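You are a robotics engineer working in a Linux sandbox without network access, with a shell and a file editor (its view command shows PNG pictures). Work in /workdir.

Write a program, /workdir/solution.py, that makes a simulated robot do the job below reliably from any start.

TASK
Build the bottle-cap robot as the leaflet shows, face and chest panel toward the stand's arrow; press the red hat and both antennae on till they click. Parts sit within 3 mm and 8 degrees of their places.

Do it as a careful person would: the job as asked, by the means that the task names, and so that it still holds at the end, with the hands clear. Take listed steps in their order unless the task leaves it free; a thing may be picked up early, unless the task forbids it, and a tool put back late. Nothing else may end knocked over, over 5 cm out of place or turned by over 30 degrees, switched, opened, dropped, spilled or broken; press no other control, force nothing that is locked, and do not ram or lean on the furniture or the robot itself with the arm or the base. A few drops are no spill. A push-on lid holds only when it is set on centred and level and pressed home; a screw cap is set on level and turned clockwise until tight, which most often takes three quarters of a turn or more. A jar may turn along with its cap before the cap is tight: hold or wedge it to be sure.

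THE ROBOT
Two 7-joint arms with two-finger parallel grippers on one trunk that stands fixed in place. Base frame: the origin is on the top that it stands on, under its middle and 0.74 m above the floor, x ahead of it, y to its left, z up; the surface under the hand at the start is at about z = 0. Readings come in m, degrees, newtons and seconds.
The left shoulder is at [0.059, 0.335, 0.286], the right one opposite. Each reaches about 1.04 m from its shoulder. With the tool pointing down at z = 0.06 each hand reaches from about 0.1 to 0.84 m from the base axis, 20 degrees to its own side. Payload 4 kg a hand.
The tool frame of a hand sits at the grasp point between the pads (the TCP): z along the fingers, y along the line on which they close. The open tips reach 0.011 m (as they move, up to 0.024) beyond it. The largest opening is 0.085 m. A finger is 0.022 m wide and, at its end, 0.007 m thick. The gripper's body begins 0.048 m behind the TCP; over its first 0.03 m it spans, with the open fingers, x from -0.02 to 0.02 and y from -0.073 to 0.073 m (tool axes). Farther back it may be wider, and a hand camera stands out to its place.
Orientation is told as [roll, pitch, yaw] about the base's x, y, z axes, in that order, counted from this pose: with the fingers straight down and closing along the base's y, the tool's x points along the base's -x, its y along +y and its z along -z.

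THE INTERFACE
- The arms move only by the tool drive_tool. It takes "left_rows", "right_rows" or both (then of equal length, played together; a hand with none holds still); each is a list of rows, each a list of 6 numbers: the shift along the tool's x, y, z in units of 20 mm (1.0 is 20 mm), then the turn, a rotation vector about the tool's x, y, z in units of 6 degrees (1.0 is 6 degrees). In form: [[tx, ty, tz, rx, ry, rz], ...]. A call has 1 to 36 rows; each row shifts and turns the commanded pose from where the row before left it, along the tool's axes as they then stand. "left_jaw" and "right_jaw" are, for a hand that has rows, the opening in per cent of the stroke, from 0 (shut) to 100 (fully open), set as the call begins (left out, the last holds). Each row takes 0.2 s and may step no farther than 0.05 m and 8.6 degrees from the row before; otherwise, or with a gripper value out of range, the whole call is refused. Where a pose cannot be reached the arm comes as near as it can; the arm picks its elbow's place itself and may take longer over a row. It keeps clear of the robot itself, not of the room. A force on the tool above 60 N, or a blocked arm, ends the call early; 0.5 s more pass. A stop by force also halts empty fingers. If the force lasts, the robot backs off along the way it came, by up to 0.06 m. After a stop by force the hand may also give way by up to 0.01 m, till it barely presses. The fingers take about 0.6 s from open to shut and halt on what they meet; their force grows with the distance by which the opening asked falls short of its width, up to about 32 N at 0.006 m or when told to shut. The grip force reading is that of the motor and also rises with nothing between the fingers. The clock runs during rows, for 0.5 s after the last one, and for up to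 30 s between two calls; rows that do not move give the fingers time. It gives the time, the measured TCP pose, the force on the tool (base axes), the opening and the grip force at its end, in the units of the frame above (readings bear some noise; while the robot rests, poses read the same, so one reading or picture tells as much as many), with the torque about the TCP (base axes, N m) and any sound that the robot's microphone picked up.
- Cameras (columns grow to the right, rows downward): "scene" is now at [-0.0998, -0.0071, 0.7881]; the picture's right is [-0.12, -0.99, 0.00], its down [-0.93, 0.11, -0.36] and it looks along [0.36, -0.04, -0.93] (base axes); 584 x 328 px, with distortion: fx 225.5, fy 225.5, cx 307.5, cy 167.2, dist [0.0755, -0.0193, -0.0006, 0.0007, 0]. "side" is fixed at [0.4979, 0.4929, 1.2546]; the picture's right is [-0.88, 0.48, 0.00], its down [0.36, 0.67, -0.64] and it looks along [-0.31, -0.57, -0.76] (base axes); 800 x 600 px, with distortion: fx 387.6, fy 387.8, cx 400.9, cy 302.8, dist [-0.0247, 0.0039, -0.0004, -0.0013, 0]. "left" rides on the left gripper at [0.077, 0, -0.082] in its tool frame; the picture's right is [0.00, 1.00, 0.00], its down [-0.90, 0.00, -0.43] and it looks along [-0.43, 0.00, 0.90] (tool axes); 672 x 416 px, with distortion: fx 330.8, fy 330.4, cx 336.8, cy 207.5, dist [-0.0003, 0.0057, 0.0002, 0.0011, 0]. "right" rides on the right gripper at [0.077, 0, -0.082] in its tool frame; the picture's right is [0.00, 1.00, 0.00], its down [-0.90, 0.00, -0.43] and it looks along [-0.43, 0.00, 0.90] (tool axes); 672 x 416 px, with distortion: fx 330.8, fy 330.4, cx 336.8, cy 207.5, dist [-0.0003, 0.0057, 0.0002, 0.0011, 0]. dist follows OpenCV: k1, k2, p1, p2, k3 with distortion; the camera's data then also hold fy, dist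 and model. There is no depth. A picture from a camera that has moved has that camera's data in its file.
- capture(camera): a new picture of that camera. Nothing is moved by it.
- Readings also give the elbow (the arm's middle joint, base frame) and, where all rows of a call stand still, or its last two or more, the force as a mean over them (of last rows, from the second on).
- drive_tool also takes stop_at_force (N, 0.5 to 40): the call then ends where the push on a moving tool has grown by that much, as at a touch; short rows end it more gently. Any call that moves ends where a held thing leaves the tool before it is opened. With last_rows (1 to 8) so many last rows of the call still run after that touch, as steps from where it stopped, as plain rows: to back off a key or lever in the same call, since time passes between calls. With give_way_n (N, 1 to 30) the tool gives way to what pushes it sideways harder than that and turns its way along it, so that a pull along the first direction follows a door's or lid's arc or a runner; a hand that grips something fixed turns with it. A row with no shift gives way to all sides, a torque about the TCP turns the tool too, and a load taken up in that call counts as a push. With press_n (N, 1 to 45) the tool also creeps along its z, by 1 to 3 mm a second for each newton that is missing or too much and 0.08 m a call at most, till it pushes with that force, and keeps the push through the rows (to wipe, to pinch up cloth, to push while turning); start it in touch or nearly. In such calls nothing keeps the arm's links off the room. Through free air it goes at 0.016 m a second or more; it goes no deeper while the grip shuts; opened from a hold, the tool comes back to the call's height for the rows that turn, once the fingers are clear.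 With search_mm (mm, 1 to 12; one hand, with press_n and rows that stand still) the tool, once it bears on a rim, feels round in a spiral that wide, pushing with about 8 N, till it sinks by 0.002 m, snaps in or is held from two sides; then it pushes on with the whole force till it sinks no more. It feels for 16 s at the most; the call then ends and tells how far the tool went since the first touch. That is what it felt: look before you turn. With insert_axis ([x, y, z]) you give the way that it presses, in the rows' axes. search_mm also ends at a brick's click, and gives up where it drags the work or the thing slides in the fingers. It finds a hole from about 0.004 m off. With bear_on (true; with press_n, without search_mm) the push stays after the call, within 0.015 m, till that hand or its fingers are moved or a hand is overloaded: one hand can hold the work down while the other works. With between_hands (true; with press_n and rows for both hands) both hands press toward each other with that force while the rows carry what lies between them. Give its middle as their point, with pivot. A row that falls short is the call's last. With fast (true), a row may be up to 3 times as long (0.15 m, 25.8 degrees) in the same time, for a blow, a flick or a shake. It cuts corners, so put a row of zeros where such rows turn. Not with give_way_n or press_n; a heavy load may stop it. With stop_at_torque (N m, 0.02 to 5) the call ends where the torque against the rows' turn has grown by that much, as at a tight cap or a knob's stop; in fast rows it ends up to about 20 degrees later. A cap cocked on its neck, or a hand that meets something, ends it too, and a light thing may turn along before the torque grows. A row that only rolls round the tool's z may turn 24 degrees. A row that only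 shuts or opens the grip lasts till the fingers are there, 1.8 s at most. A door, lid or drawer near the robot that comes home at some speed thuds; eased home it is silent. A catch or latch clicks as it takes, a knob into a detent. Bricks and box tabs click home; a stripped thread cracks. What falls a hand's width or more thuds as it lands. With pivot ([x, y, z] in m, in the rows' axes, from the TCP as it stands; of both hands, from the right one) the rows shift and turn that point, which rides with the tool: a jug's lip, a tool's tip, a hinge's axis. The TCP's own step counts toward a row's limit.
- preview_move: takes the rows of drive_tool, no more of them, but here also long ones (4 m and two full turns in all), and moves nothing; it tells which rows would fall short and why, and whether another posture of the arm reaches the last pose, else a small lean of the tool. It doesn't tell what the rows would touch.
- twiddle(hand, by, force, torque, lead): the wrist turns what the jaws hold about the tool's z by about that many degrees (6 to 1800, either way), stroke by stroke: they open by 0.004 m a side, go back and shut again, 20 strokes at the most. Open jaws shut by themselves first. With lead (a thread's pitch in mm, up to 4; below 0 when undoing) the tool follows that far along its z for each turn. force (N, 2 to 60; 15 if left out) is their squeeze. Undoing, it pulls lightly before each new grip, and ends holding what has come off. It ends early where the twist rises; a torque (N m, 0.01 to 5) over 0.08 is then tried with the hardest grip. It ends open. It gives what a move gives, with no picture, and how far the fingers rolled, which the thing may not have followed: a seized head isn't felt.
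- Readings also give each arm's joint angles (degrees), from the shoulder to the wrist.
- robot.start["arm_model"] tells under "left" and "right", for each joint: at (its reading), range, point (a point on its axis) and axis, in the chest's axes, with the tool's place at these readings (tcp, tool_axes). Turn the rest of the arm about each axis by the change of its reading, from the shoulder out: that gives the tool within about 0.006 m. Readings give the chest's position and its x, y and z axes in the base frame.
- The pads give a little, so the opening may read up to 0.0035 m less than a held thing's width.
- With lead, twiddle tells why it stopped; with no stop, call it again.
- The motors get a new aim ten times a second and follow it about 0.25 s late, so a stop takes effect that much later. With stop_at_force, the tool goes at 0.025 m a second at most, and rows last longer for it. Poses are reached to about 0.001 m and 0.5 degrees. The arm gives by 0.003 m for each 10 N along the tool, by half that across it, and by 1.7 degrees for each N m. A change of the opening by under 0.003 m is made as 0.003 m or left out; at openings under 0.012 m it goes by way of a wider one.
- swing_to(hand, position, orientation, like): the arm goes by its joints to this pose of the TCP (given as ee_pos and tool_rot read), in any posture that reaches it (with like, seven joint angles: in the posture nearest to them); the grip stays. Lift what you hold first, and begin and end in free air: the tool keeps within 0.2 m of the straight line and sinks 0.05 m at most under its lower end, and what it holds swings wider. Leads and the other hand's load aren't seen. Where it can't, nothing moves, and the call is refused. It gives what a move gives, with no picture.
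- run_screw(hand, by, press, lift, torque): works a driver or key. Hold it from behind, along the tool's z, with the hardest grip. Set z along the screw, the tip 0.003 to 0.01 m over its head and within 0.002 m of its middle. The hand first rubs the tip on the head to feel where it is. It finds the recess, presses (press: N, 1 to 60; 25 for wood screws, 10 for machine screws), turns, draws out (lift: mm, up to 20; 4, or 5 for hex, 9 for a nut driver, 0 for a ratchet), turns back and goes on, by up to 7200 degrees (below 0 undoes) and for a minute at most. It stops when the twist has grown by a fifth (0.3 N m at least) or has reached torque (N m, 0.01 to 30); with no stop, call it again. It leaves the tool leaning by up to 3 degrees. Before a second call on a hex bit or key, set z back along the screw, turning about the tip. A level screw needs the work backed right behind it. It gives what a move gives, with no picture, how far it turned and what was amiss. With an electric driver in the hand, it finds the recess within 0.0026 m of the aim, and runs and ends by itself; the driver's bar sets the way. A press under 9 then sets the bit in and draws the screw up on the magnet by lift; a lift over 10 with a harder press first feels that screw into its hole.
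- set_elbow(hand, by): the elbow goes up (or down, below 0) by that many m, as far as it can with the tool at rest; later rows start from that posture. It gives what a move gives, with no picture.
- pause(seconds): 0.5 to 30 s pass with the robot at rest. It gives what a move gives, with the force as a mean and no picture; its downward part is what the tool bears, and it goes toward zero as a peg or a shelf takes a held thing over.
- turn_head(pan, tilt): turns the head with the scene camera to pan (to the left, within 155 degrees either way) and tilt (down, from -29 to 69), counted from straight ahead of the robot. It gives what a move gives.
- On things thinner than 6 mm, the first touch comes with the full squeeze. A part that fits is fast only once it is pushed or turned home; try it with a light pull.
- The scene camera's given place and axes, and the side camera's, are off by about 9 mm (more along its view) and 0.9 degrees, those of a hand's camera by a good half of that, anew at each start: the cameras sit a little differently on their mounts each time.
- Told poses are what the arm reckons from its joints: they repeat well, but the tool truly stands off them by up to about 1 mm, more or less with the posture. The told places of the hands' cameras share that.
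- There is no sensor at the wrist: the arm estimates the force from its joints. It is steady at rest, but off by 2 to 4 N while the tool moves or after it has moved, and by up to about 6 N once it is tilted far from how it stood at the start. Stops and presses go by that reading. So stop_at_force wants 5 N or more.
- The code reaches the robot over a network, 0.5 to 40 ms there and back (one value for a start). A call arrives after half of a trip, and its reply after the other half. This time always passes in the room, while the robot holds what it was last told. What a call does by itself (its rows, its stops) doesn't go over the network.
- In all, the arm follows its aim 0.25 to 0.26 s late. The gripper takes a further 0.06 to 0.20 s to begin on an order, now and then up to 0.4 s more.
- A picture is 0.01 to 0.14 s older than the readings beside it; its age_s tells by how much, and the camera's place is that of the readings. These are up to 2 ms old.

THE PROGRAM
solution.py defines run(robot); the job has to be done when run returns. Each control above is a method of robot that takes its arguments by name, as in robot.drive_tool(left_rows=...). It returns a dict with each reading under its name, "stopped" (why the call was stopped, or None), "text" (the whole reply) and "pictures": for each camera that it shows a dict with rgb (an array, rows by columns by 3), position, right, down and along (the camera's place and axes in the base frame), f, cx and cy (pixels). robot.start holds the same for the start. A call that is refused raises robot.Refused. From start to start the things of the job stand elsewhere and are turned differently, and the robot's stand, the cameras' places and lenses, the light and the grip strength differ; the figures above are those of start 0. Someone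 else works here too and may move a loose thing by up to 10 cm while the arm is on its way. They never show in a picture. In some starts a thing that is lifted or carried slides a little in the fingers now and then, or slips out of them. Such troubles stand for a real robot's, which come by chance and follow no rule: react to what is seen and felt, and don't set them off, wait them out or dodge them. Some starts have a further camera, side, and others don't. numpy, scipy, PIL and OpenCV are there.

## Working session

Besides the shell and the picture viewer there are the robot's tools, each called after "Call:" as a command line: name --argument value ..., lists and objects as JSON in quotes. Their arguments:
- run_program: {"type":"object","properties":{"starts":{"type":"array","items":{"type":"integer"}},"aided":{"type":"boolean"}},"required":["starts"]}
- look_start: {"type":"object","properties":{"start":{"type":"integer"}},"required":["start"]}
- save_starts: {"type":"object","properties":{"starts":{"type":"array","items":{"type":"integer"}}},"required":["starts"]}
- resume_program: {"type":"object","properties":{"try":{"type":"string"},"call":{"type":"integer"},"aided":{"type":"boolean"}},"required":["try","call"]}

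Start 0 reads:
time: 0.0
left_ee_pos: [0.4226, 0.181, 0.2956]
left_tool_rot: [-0.1, -0.1, -0.1]
left_force: [0.0, 0.0, 0.0]
left_moment: [0.0, 0.0, 0.0]
left_opening: 0.0851
left_grasp_force: 0.1
left_joint angles: [-8.4, 16.5, -40.0, 93.5, 10.9, 73.9, 146.6]
left_elbow: [0.1728, 0.354, 0.6899]
right_ee_pos: [0.4369, -0.1434, 0.2602]
right_tool_rot: [0.0, 0.0, -0.1]
right_force: [0.0, 0.0, 0.0]
right_moment: [0.0, 0.0, 0.0]
right_opening: 0.0851
right_grasp_force: 0.1
right_joint angles: [0.1, 21.8, -36.6, 93.1, 13.7, 69.6, 140.5]
right_elbow: [0.213, -0.3362, 0.6781]
chest position: [0.0001, 0.0001, 0.2857]
chest axes: [[1.0, 0.0, 0.0], [0.0, 1.0, 0.0], [0.0, 0.0, 1.0]]
head pan, tilt: [-6.7, 68.8]
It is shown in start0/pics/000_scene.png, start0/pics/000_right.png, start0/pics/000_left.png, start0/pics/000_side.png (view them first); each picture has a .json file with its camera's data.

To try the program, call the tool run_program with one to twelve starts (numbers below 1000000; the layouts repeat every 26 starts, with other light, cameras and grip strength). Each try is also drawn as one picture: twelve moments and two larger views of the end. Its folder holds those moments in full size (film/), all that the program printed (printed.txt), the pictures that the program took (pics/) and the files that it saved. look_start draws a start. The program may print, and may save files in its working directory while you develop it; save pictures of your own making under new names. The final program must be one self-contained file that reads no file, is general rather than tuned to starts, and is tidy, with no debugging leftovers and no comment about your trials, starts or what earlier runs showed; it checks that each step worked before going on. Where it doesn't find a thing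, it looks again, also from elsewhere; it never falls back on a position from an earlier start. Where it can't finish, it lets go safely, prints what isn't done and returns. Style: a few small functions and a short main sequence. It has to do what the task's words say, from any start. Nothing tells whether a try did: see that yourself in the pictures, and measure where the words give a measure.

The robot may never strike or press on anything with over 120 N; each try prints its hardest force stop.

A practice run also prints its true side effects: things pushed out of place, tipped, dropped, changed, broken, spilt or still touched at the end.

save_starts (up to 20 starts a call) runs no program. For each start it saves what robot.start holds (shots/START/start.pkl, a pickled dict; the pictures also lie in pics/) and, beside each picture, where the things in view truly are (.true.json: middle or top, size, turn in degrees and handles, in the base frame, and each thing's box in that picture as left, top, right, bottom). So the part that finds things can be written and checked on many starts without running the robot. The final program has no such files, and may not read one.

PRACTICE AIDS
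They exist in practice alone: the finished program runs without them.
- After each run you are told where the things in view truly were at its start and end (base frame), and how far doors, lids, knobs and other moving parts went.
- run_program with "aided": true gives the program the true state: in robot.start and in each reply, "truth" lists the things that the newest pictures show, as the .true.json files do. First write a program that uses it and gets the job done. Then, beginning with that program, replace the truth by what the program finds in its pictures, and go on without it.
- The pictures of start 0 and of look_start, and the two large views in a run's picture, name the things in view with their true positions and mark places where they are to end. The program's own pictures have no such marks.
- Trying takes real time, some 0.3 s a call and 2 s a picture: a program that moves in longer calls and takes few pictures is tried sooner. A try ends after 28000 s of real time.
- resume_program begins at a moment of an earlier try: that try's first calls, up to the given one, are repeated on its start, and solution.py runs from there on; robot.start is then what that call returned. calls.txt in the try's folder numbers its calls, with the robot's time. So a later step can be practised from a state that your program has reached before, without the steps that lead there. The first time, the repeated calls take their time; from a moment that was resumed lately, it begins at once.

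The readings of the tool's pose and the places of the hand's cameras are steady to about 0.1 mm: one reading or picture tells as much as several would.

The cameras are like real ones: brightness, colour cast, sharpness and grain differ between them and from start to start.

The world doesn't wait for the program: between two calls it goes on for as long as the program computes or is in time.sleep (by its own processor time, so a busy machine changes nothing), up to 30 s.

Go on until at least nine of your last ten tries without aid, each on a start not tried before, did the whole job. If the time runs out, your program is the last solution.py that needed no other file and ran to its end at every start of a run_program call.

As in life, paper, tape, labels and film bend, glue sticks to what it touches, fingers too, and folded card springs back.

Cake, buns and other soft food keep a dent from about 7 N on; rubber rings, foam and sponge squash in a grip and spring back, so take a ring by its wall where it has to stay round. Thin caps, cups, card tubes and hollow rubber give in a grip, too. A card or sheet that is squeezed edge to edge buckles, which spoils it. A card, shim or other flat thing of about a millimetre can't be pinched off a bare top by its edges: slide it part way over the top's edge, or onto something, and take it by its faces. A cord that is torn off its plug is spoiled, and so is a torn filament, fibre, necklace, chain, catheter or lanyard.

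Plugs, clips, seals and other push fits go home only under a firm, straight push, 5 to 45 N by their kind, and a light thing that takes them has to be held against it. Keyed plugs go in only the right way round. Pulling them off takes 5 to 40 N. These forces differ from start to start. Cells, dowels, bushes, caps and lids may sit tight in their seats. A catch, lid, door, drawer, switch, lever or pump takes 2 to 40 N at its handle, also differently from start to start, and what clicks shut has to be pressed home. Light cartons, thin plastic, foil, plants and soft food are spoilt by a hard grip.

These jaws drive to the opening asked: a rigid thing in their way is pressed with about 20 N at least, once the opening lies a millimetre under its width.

```bash
cd /workdir; ls -laR . | head -50; cat start0/pics/*.json; nproc; free -g; python3 -V
```

```text
.:
total 16
drwxr-xr-x  4 agent agent 4096 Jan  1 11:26 .
drwxr-xr-x 22 root  root  4096 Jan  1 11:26 ..
drwxr-xr-x  2 agent agent 4096 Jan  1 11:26 pics
drwxr-xr-x  3 agent agent 4096 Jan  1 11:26 start0

./pics:
total 8
drwxr-xr-x 2 agent agent 4096 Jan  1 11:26 .
drwxr-xr-x 4 agent agent 4096 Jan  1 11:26 ..

./start0:
total 12
drwxr-xr-x 3 agent agent 4096 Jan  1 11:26 .
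drwxr-xr-x 4 agent agent 4096 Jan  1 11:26 ..
drwxr-xr-x 2 agent agent 4096 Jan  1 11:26 pics

./start0/pics:
total 1788
drwxr-xr-x 2 agent agent   4096 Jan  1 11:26 .
drwxr-xr-x 3 agent agent   4096 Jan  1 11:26 ..
-rw-r--r-- 1 agent agent    272 Jan  1  1970 000_left.json
-rw-r--r-- 1 agent agent 406177 Jan  1  1970 000_left.png
-rw-r--r-- 1 agent agent    271 Jan  1  1970 000_right.json
-rw-r--r-- 1 agent agent 401026 Jan  1  1970 000_right.png
-rw-r--r-- 1 agent agent    279 Jan  1  1970 000_scene.json
-rw-r--r-- 1 agent agent 256792 Jan  1  1970 000_scene.png
-rw-r--r-- 1 agent agent    278 Jan  1  1970 000_side.json
-rw-r--r-- 1 agent agent 735334 Jan  1  1970 000_side.png
{"position": [0.3454, 0.1814, 0.3779], "right": [0.0004, 1.0, -0.002], "down": [0.9022, 0.0005, 0.4314], "along": [0.4314, -0.002, -0.9022], "f": 330.8, "cx": 336.8, "cy": 207.5, "fy": 330.4, "dist": [-0.0003, 0.0057, 0.0002, 0.0011, 0], "model": "radial", "age_s": 0.042}{"position": [0.3598, -0.1434, 0.3424], "right": [-0.0001, 1.0, 0.0002], "down": [0.9024, 0.0, 0.4311], "along": [0.4311, 0.0002, -0.9024], "f": 330.8, "cx": 336.8, "cy": 207.5, "fy": 330.4, "dist": [-0.0003, 0.0057, 0.0002, 0.0011, 0], "model": "radial", "age_s": 0.047}{"position": [-0.0998, -0.0071, 0.7881], "right": [-0.1173, -0.9931, 0.0], "down": [-0.9256, 0.1093, -0.3624], "along": [0.3599, -0.0425, -0.932], "f": 225.5, "cx": 307.5, "cy": 167.2, "fy": 225.5, "dist": [0.0755, -0.0193, -0.0006, 0.0007, 0], "model": "radial", "age_s": 0.037}{"position": [0.4979, 0.4929, 1.2546], "right": [-0.8798, 0.4754, 0.0], "down": [0.3636, 0.6729, -0.6442], "along": [-0.3063, -0.5668, -0.7648], "f": 387.6, "cx": 400.9, "cy": 302.8, "fy": 387.8, "dist": [-0.0247, 0.0039, -0.0004, -0.0013, 0], "model": "radial", "age_s": 0.039}2
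               total        used        free      shared  buff/cache   available
Mem:               3           0           3           0           0           3
Swap:              0           0           0
Python 3.13.15
```

View /workdir/start0/pics/000_scene.png

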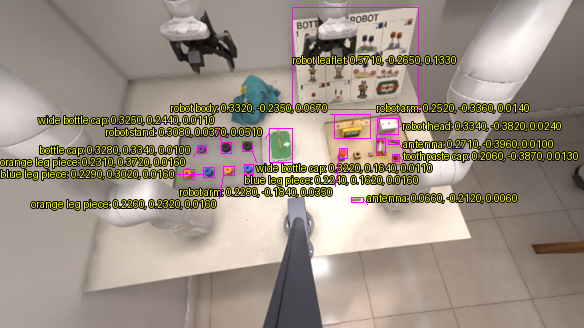

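View /workdir/start0/pics/000_right.png

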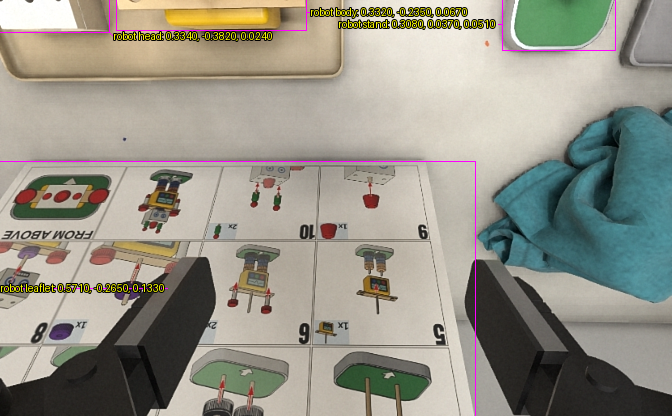

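View /workdir/start0/pics/000_left.png

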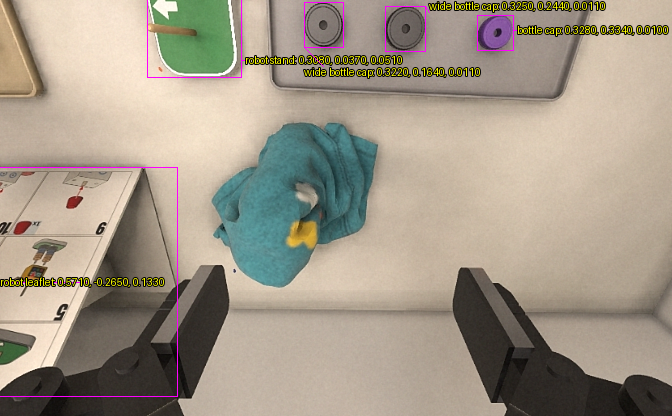

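View /workdir/start0/pics/000_side.png

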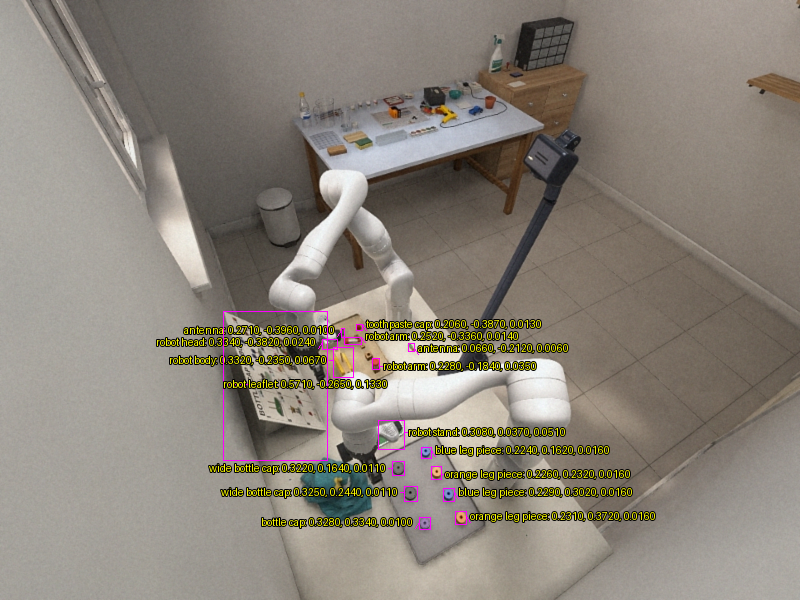

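Call:
save_starts --starts '[0,1,2,3,4,5,6,7,8,9,10,11,12]'

```text
shots/0: start.pkl, pics/000_scene.true.json, pics/000_right.true.json, pics/000_left.true.json, pics/000_side.true.json
shots/1: start.pkl, pics/000_scene.true.json, pics/000_right.true.json, pics/000_left.true.json, pics/000_side.true.json
shots/2: start.pkl, pics/000_scene.true.json, pics/000_right.true.json, pics/000_left.true.json, pics/000_side.true.json
shots/3: start.pkl, pics/000_scene.true.json, pics/000_right.true.json, pics/000_left.true.json, pics/000_side.true.json
shots/4: start.pkl, pics/000_scene.true.json, pics/000_right.true.json, pics/000_left.true.json
shots/5: start.pkl, pics/000_scene.true.json, pics/000_right.true.json, pics/000_left.true.json
shots/6: start.pkl, pics/000_scene.true.json, pics/000_right.true.json, pics/000_left.true.json
shots/7: start.pkl, pics/000_scene.true.json, pics/000_right.true.json, pics/000_left.true.json
shots/8: start.pkl, pics/000_scene.true.json, pics/000_right.true.json, pics/000_left.true.json
shots/9: start.pkl, pics/000_scene.true.json, pics/000_right.true.json, pics/000_left.true.json
shots/10: start.pkl, pics/000_scene.true.json, pics/000_right.true.json, pics/000_left.true.json
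shots/11: start.pkl, pics/000_scene.true.json, pics/000_right.true.json, pics/000_left.true.json
shots/12: start.pkl, pics/000_scene.true.json, pics/000_right.true.json, pics/000_left.true.json
```

Call:
save_starts --starts '[13,14,15,16,17,18,19,20,21,22,23,24,25]'

```text
shots/13: start.pkl, pics/000_scene.true.json, pics/000_right.true.json, pics/000_left.true.json, pics/000_side.true.json
shots/14: start.pkl, pics/000_scene.true.json, pics/000_right.true.json, pics/000_left.true.json
shots/15: start.pkl, pics/000_scene.true.json, pics/000_right.true.json, pics/000_left.true.json
shots/16: start.pkl, pics/000_scene.true.json, pics/000_right.true.json, pics/000_left.true.json
shots/17: start.pkl, pics/000_scene.true.json, pics/000_right.true.json, pics/000_left.true.json
shots/18: start.pkl, pics/000_scene.true.json, pics/000_right.true.json, pics/000_left.true.json, pics/000_side.true.json
shots/19: start.pkl, pics/000_scene.true.json, pics/000_right.true.json, pics/000_left.true.json, pics/000_side.true.json
shots/20: start.pkl, pics/000_scene.true.json, pics/000_right.true.json, pics/000_left.true.json, pics/000_side.true.json
shots/21: start.pkl, pics/000_scene.true.json, pics/000_right.true.json, pics/000_left.true.json
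shots/22: start.pkl, pics/000_scene.true.json, pics/000_right.true.json, pics/000_left.true.json
shots/23: start.pkl, pics/000_scene.true.json, pics/000_right.true.json, pics/000_left.true.json, pics/000_side.true.json
shots/24: start.pkl, pics/000_scene.true.json, pics/000_right.true.json, pics/000_left.true.json
shots/25: start.pkl, pics/000_scene.true.json, pics/000_right.true.json, pics/000_left.true.json
```

```bash
cd /workdir; ls shots/0 shots/0/pics; cat shots/0/pics/000_scene.true.json; echo; python3 -c "
import pickle
s=pickle.load(open('shots/0/start.pkl','rb'))
for k,v in s.items():
    if k=='pictures':
        for c,p in v.items(): print(c,{a:(b if a!='rgb' else b.shape) for a,b in p.items()})
    else: print(k,':',v)
"
```

```text
shots/0:
pics
start.pkl

shots/0/pics:
000_left.json
000_left.png
000_left.true.json
000_right.json
000_right.png
000_right.true.json
000_scene.json
000_scene.png
000_scene.true.json
000_side.json
000_side.png
000_side.true.json
{"time_s": 0.0, "things": [{"name": "robot stand", "centre": [0.308, 0.037, 0.051], "size": [0.124, 0.08, 0.102], "yaw": 0.0, "tilt": 0, "foot_top_z": [0.0, 0.102], "box": [269, 128, 292, 162]}, {"name": "wide bottle cap", "centre": [0.322, 0.164, 0.011], "size": [0.038, 0.038, 0.014], "yaw": -92.0, "tilt": 0, "foot_top_z": [0.004, 0.018], "box": [242, 141, 252, 151]}, {"name": "blue leg piece", "centre": [0.224, 0.162, 0.016], "size": [0.03, 0.03, 0.024], "yaw": -92.0, "tilt": 0, "foot_top_z": [0.004, 0.028], "box": [244, 164, 253, 174]}, {"name": "orange leg piece", "centre": [0.231, 0.372, 0.016], "size": [0.03, 0.03, 0.024], "yaw": -92.0, "tilt": 0, "foot_top_z": [0.004, 0.028], "box": [183, 169, 194, 179]}, {"name": "robot arm", "centre": [0.228, -0.184, 0.035], "size": [0.028, 0.028, 0.062], "yaw":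 -89.0, "tilt": 0, "foot_top_z": [0.004, 0.066], "box": [339, 148, 347, 158]}, {"name": "wide bottle cap", "centre": [0.325, 0.244, 0.011], "size": [0.038, 0.038, 0.014], "yaw": -92.0, "tilt": 0, "foot_top_z": [0.004, 0.018], "box": [221, 142, 231, 153]}, {"name": "blue leg piece", "centre": [0.229, 0.302, 0.016], "size": [0.03, 0.03, 0.024], "yaw": -92.0, "tilt": 0, "foot_top_z": [0.004, 0.028], "box": [203, 167, 214, 177]}, {"name": "orange leg piece", "centre": [0.226, 0.232, 0.016], "size": [0.03, 0.03, 0.024], "yaw": -92.0, "tilt": 0, "foot_top_z": [0.004, 0.028], "box": [223, 166, 234, 175]}, {"name": "robot arm", "centre": [0.252, -0.336, 0.014], "size": [0.028, 0.028, 0.062], "yaw": 70.0, "tilt": 80, "foot_top_z": [-0.008, 0.036], "box": [376, 138, 385, 155]}, {"name": "robot body", "centre": [0.332, -0.235, 0.067], "size": [0.132, 0.042, 0.126], "yaw": -89.0, "tilt": 0, "foot_top_z": [0.004, 0.13], "box": [334, 114, 370, 138]}, {"name": "bottle cap", "centre": [0.328, 0.334, 0.01], "size": [0.03, 0.03, 0.012], "yaw": -92.0, "tilt": 0, "foot_top_z": [0.004, 0.016], "box": [197, 145, 206, 153]}, {"name": "robot head", "centre": [0.334, -0.382, 0.024], "size": [0.06, 0.042, 0.04], "yaw": -89.0, "tilt": 0, "foot_top_z": [0.004, 0.044], "box": [377, 118, 398, 134]}, {"name": "antenna", "centre": [0.271, -0.396, 0.01], "size": [0.012, 0.012, 0.041], "yaw": -20.0, "tilt": 90, "foot_top_z": [0.003, 0.017], "box": [388, 140, 399, 144]}, {"name": "antenna", "centre": [0.066, -0.212, 0.006], "size": [0.012, 0.012, 0.041], "yaw": -179.0, "tilt": 90, "foot_top_z": [-0.001, 0.013], "box": [351, 197, 363, 202]}, {"name": "toothpaste cap", "centre": [0.206, -0.387, 0.013], "size": [0.022, 0.021, 0.018], "yaw": 78.0, "tilt": 0, "foot_top_z": [0.004, 0.022], "box": [392, 154, 399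, 161]}, {"name": "robot leaflet", "centre": [0.571, -0.265, 0.133], "size": [0.42, 0.193, 0.265], "yaw": -89.0, "tilt": 0, "foot_top_z": [0.0, 0.265], "box": [292, 7, 418, 109]}]}
stopped : None
text : time: 0.0
left_ee_pos: [0.4226, 0.181, 0.2956]
left_tool_rot: [-0.1, -0.1, -0.1]
left_force: [0.0, 0.0, 0.0]
left_moment: [0.0, 0.0, 0.0]
left_opening: 0.0851
left_grasp_force: 0.1
left_joint angles: [-8.4, 16.5, -40.0, 93.5, 10.9, 73.9, 146.6]
left_elbow: [0.1728, 0.354, 0.6899]
right_ee_pos: [0.4369, -0.1434, 0.2602]
right_tool_rot: [0.0, 0.0, -0.1]
right_force: [0.0, 0.0, 0.0]
right_moment: [0.0, 0.0, 0.0]
right_opening: 0.0851
right_grasp_force: 0.1
right_joint angles: [0.1, 21.8, -36.6, 93.1, 13.7, 69.6, 140.5]
right_elbow: [0.213, -0.3362, 0.6781]
chest position: [0.0001, 0.0001, 0.2857]
chest axes: [[1.0, 0.0, 0.0], [0.0, 1.0, 0.0], [0.0, 0.0, 1.0]]
head pan, tilt: [-6.7, 68.8]
time : 0.0
left_ee_pos : [0.4226, 0.181, 0.2956]
left_tool_rot : [-0.1, -0.1, -0.1]
left_force : [0.0, 0.0, 0.0]
left_moment : [0.0, 0.0, 0.0]
left_opening : 0.0851
left_grasp_force : 0.1
left_joint angles : [-8.4, 16.5, -40.0, 93.5, 10.9, 73.9, 146.6]
left_elbow : [0.1728, 0.354, 0.6899]
right_ee_pos : [0.4369, -0.1434, 0.2602]
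right_tool_rot : [0.0, 0.0, -0.1]
right_force : [0.0, 0.0, 0.0]
right_moment : [0.0, 0.0, 0.0]
right_opening : 0.0851
right_grasp_force : 0.1
right_joint angles : [0.1, 21.8, -36.6, 93.1, 13.7, 69.6, 140.5]
right_elbow : [0.213, -0.3362, 0.6781]
chest position : [0.0001, 0.0001, 0.2857]
chest axes : [[1.0, 0.0, 0.0], [0.0, 1.0, 0.0], [0.0, 0.0, 1.0]]
head pan, tilt : [-6.7, 68.8]
scene {'position': array([-0.0998, -0.0071,  0.7881]), 'right': array([-0.1173, -0.9931,  0.    ]), 'down': array([-0.9256,  0.1093, -0.3624]), 'along': array([ 0.3599, -0.0425, -0.932 ]), 'f': 225.5, 'cx': 307.5, 'cy': 167.2, 'fy': 225.5, 'dist': array([ 0.0755, -0.0193, -0.0006,  0.0007,  0.    ]), 'model': 'radial', 'age_s': 0.037, 'rgb': (328, 584, 3)}
right {'position': array([ 0.3598, -0.1434,  0.3424]), 'right': array([-1.e-04,  1.e+00,  2.e-04]), 'down': array([0.9024, 0.    , 0.4311]), 'along': array([ 4.311e-01,  2.000e-04, -9.024e-01]), 'f': 330.8, 'cx': 336.8, 'cy': 207.5, 'fy': 330.4, 'dist': array([-0.0003,  0.0057,  0.0002,  0.0011,  0.    ]), 'model': 'radial', 'age_s': 0.047, 'rgb': (416, 672, 3)}
left {'position': array([0.3454, 0.1814, 0.3779]), 'right': array([ 4.e-04,  1.e+00, -2.e-03]), 'down': array([9.022e-01, 5.000e-04, 4.314e-01]), 'along': array([ 0.4314, -0.002 , -0.9022]), 'f': 330.8, 'cx': 336.8, 'cy': 207.5, 'fy': 330.4, 'dist': array([-0.0003,  0.0057,  0.0002,  0.0011,  0.    ]), 'model': 'radial', 'age_s': 0.042, 'rgb': (416, 672, 3)}
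side {'position': array([0.4979, 0.4929, 1.2546]), 'right': array([-0.8798,  0.4754,  0.    ]), 'down': array([ 0.3636,  0.6729, -0.6442]), 'along': array([-0.3063, -0.5668, -0.7648]), 'f': 387.6, 'cx': 400.9, 'cy': 302.8, 'fy': 387.8, 'dist': array([-0.0247,  0.0039, -0.0004, -0.0013,  0.    ]), 'model': 'radial', 'age_s': 0.039, 'rgb': (600, 800, 3)}
arm_model : {'left': {'at': [-8.38, 16.51, -39.95, 93.47, 10.92, 73.92, 146.64], 'range': [[-175.0, 175.0], [-126.0, 126.0], [-175.0, 175.0], [2.0, 145.0], [-175.0, 175.0], [-117.0, 117.0], [-175.0, 175.0]], 'point': [[0.06, 0.33, -0.1283], [0.0592, 0.3353, 0.0], [0.1174, 0.3503, 0.2017], [0.1734, 0.3536, 0.4046], [0.3374, 0.2378, 0.3484], [0.4223, 0.1816, 0.3192], [0.4224, 0.1812, 0.1517]], 'axis': [[0.0, 0.0, -1.0], [-0.1458, 0.9893, 0.0], [0.2811, 0.0414, 0.9588], [0.4974, 0.8481, -0.1825], [0.8022, -0.5297, -0.2754], [0.5509, 0.8346, -0.0003], [0.0012, -0.0012, -1.0]], 'slides': [False, False, False, False, False, False, False], 'tcp': [0.4226, 0.1811, 0.0097], 'tool_axes': [[-1.0, 0.0011, -0.0012], [0.0011, 1.0, -0.0012], [0.0012, -0.0012, -1.0]]}, 'right': {'at': [0.1, 21.85, -36.55, 93.06, 13.67, 69.58, 140.47], 'range': [[-175.0, 175.0], [-126.0, 126.0], [-175.0, 175.0], [2.0, 145.0], [-175.0, 175.0], [-117.0, 117.0], [-175.0, 175.0]], 'point': [[0.06, -0.33, -0.1283], [0.06, -0.3354, 0.0], [0.1383, -0.3416, 0.1953], [0.2131, -0.3364, 0.392], [0.3604, -0.207, 0.3208], [0.4369, -0.1437, 0.284], [0.4369, -0.1435, 0.1165]], 'axis': [[0.0, 0.0, 1.0], [-0.0018, 1.0, 0.0], [-0.3722, -0.0007, -0.9282], [-0.5542, 0.8023, 0.2216], [-0.7236, -0.596, 0.3481], [-0.6357, 0.7719, 0.0002], [-0.0006, -0.0007, 1.0]], 'slides': [False, False, False, False, False, False, False], 'tcp': [0.437, -0.1434, -0.0255], 'tool_axes': [[-1.0,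 0.0009, -0.0005], [0.0009, 1.0, 0.0007], [0.0006, 0.0007, -1.0]]}}
```

```bash
cd /workdir; python3 -c "
import json,glob,pickle
for i in range(26):
    s=pickle.load(open(f'shots/{i}/start.pkl','rb'))
    th={}
    for f in glob.glob(f'shots/{i}/pics/*.true.json'):
        for t in json.load(open(f))['things']:
            th[(t['name'],tuple(t['centre']))]=t
    print('== start',i, s['left_ee_pos'],s['right_ee_pos'],s['head pan, tilt'],s['chest position'], s['pictures']['scene']['rgb'].shape,s['pictures']['scene']['f'],s['pictures']['left']['rgb'].shape,s['pictures']['left']['f'])
    for k in sorted(th):
        t=th[k]
        print('   ',t['name'][:14].ljust(14),t['centre'],t['size'],int(t['yaw']),t['tilt'])
" > truth.txt; head -120 truth.txt; grep == truth.txt
```

```text
== start 0 [0.4226, 0.181, 0.2956] [0.4369, -0.1434, 0.2602] [-6.7, 68.8] [0.0001, 0.0001, 0.2857] (328, 584, 3) 225.5 (416, 672, 3) 330.8
    antenna        [0.066, -0.212, 0.006] [0.012, 0.012, 0.041] -179 90
    antenna        [0.271, -0.396, 0.01] [0.012, 0.012, 0.041] -20 90
    blue leg piece [0.224, 0.162, 0.016] [0.03, 0.03, 0.024] -92 0
    blue leg piece [0.229, 0.302, 0.016] [0.03, 0.03, 0.024] -92 0
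    bottle cap     [0.328, 0.334, 0.01] [0.03, 0.03, 0.012] -92 0
    orange leg pie [0.226, 0.232, 0.016] [0.03, 0.03, 0.024] -92 0
    orange leg pie [0.231, 0.372, 0.016] [0.03, 0.03, 0.024] -92 0
    robot arm      [0.228, -0.184, 0.035] [0.028, 0.028, 0.062] -89 0
    robot arm      [0.252, -0.336, 0.014] [0.028, 0.028, 0.062] 70 80
    robot body     [0.332, -0.235, 0.067] [0.132, 0.042, 0.126] -89 0
    robot head     [0.334, -0.382, 0.024] [0.06, 0.042, 0.04] -89 0
    robot leaflet  [0.571, -0.265, 0.133] [0.42, 0.193, 0.265] -89 0
    robot stand    [0.308, 0.037, 0.051] [0.124, 0.08, 0.102] 0 0
    toothpaste cap [0.206, -0.387, 0.013] [0.022, 0.021, 0.018] 78 0
    wide bottle ca [0.322, 0.164, 0.011] [0.038, 0.038, 0.014] -92 0
    wide bottle ca [0.325, 0.244, 0.011] [0.038, 0.038, 0.014] -92 0
== start 1 [0.5407, 0.055, 0.319] [0.5126, -0.4362, 0.3321] [-6.7, 68.8] [0.0001, -0.0001, 0.2859] (328, 584, 3) 224.3 (416, 672, 3) 330.8
    antenna        [0.179, -0.397, 0.006] [0.012, 0.012, 0.041] -85 90
    antenna        [0.322, -0.39, 0.01] [0.012, 0.012, 0.041] 96 90
    blue leg piece [0.218, 0.044, 0.016] [0.03, 0.03, 0.024] -112 0
    blue leg piece [0.27, 0.175, 0.016] [0.03, 0.03, 0.024] -112 0
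    bottle cap     [0.374, 0.171, 0.01] [0.03, 0.03, 0.012] -112 0
    orange leg pie [0.244, 0.109, 0.016] [0.03, 0.03, 0.024] -112 0
    orange leg pie [0.296, 0.24, 0.016] [0.03, 0.03, 0.024] -112 0
    robot arm      [0.279, -0.3, 0.035] [0.028, 0.028, 0.062] -90 0
    robot arm      [0.287, -0.532, 0.014] [0.028, 0.028, 0.062] -63 79
    robot body     [0.382, -0.353, 0.067] [0.132, 0.042, 0.126] -90 0
    robot head     [0.382, -0.5, 0.024] [0.06, 0.042, 0.04] -90 0
    robot leaflet  [0.602, -0.404, 0.133] [0.42, 0.193, 0.265] -85 0
    robot stand    [0.336, -0.161, 0.051] [0.124, 0.08, 0.102] -168 0
    toothpaste cap [0.165, -0.441, 0.009] [0.022, 0.021, 0.018] 99 0
    wide bottle ca [0.311, 0.013, 0.011] [0.038, 0.038, 0.014] -112 0
    wide bottle ca [0.341, 0.087, 0.011] [0.038, 0.038, 0.014] -112 0
== start 2 [0.5397, 0.06, 0.2906] [0.5134, -0.484, 0.2699] [-25.4, 60.8] [-0.0001, -0.0, 0.2858] (328, 584, 3) 259.2 (416, 672, 3) 330.8
    antenna        [0.183, -0.47, 0.006] [0.012, 0.012, 0.041] -53 90
    antenna        [0.321, -0.359, 0.01] [0.012, 0.012, 0.041] -168 90
    blue leg piece [0.259, 0.016, 0.016] [0.03, 0.03, 0.024] -91 0
    blue leg piece [0.261, 0.156, 0.016] [0.03, 0.03, 0.024] -91 0
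    bottle cap     [0.36, 0.19, 0.01] [0.03, 0.03, 0.012] -91 0
    orange leg pie [0.26, 0.086, 0.016] [0.03, 0.03, 0.024] -91 0
    orange leg pie [0.262, 0.226, 0.016] [0.03, 0.03, 0.024] -91 0
    robot arm      [0.242, -0.381, 0.014] [0.028, 0.028, 0.062] 13 80
    robot arm      [0.279, -0.3, 0.035] [0.028, 0.028, 0.062] -90 0
    robot body     [0.382, -0.353, 0.067] [0.132, 0.042, 0.126] -90 0
    robot head     [0.382, -0.5, 0.024] [0.06, 0.042, 0.04] -90 0
    robot leaflet  [0.625, -0.454, 0.133] [0.42, 0.193, 0.265] -88 0
    robot stand    [0.346, -0.179, 0.051] [0.124, 0.08, 0.102] 165 0
    toothpaste cap [0.288, -0.543, 0.013] [0.022, 0.021, 0.018] -43 0
    wide bottle ca [0.357, 0.02, 0.011] [0.038, 0.038, 0.014] -91 0
    wide bottle ca [0.358, 0.1, 0.011] [0.038, 0.038, 0.014] -91 0
== start 3 [0.3757, -0.0159, 0.2573] [0.4228, -0.6223, 0.2863] [-38.1, 63.4] [0.0001, -0.0001, 0.2858] (328, 584, 3) 245.6 (416, 672, 3) 330.8
    antenna        [0.259, -0.437, 0.01] [0.012, 0.012, 0.041] -62 90
    antenna        [0.262, -0.56, 0.01] [0.012, 0.012, 0.041] 66 90
    blue leg piece [0.197, -0.028, 0.016] [0.03, 0.03, 0.024] -93 0
    blue leg piece [0.204, 0.111, 0.016] [0.03, 0.03, 0.024] -93 0
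    bottle cap     [0.303, 0.142, 0.01] [0.03, 0.03, 0.012] -93 0
    orange leg pie [0.201, 0.041, 0.016] [0.03, 0.03, 0.024] -93 0
    orange leg pie [0.207, 0.181, 0.016] [0.03, 0.03, 0.024] -93 0
    robot arm      [0.088, -0.457, 0.01] [0.028, 0.028, 0.062] -146 79
    robot arm      [0.229, -0.35, 0.035] [0.028, 0.028, 0.062] -90 0
    robot body     [0.332, -0.403, 0.067] [0.132, 0.042, 0.126] -90 0
    robot head     [0.332, -0.55, 0.024] [0.06, 0.042, 0.04] -90 0
    robot stand    [0.269, -0.198, 0.051] [0.124, 0.08, 0.102] 35 0
== start 0 [0.4226, 0.181, 0.2956] [0.4369, -0.1434, 0.2602] [-6.7, 68.8] [0.0001, 0.0001, 0.2857] (328, 584, 3) 225.5 (416, 672, 3) 330.8
== start 1 [0.5407, 0.055, 0.319] [0.5126, -0.4362, 0.3321] [-6.7, 68.8] [0.0001, -0.0001, 0.2859] (328, 584, 3) 224.3 (416, 672, 3) 330.8
== start 2 [0.5397, 0.06, 0.2906] [0.5134, -0.484, 0.2699] [-25.4, 60.8] [-0.0001, -0.0, 0.2858] (328, 584, 3) 259.2 (416, 672, 3) 330.8
== start 3 [0.3757, -0.0159, 0.2573] [0.4228, -0.6223, 0.2863] [-38.1, 63.4] [0.0001, -0.0001, 0.2858] (328, 584, 3) 245.6 (416, 672, 3) 330.8Traceback (most recent call last):
  File "<string>", line 12, in <module>
    print('   ',t['name'][:14].ljust(14),t['centre'],t['size'],int(t['yaw']),t['tilt'])
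                                                     ~^^^^^^^^
KeyError: 'size'
```

```bash
cd /workdir; mkdir -p v; python3 -c "
from PIL import Image
for k in range(0,26,9):
    W=Image.new('RGB',(584*3,328*3))
    for j in range(9):
        if k+j<26:
            im=Image.open(f'shots/{k+j}/pics/000_scene.png').resize((584,328))
            W.paste(im,(584*(j%3),328*(j//3)))
    W.save(f'v/scenes{k}.png')
"
```

```text
(no output)
```

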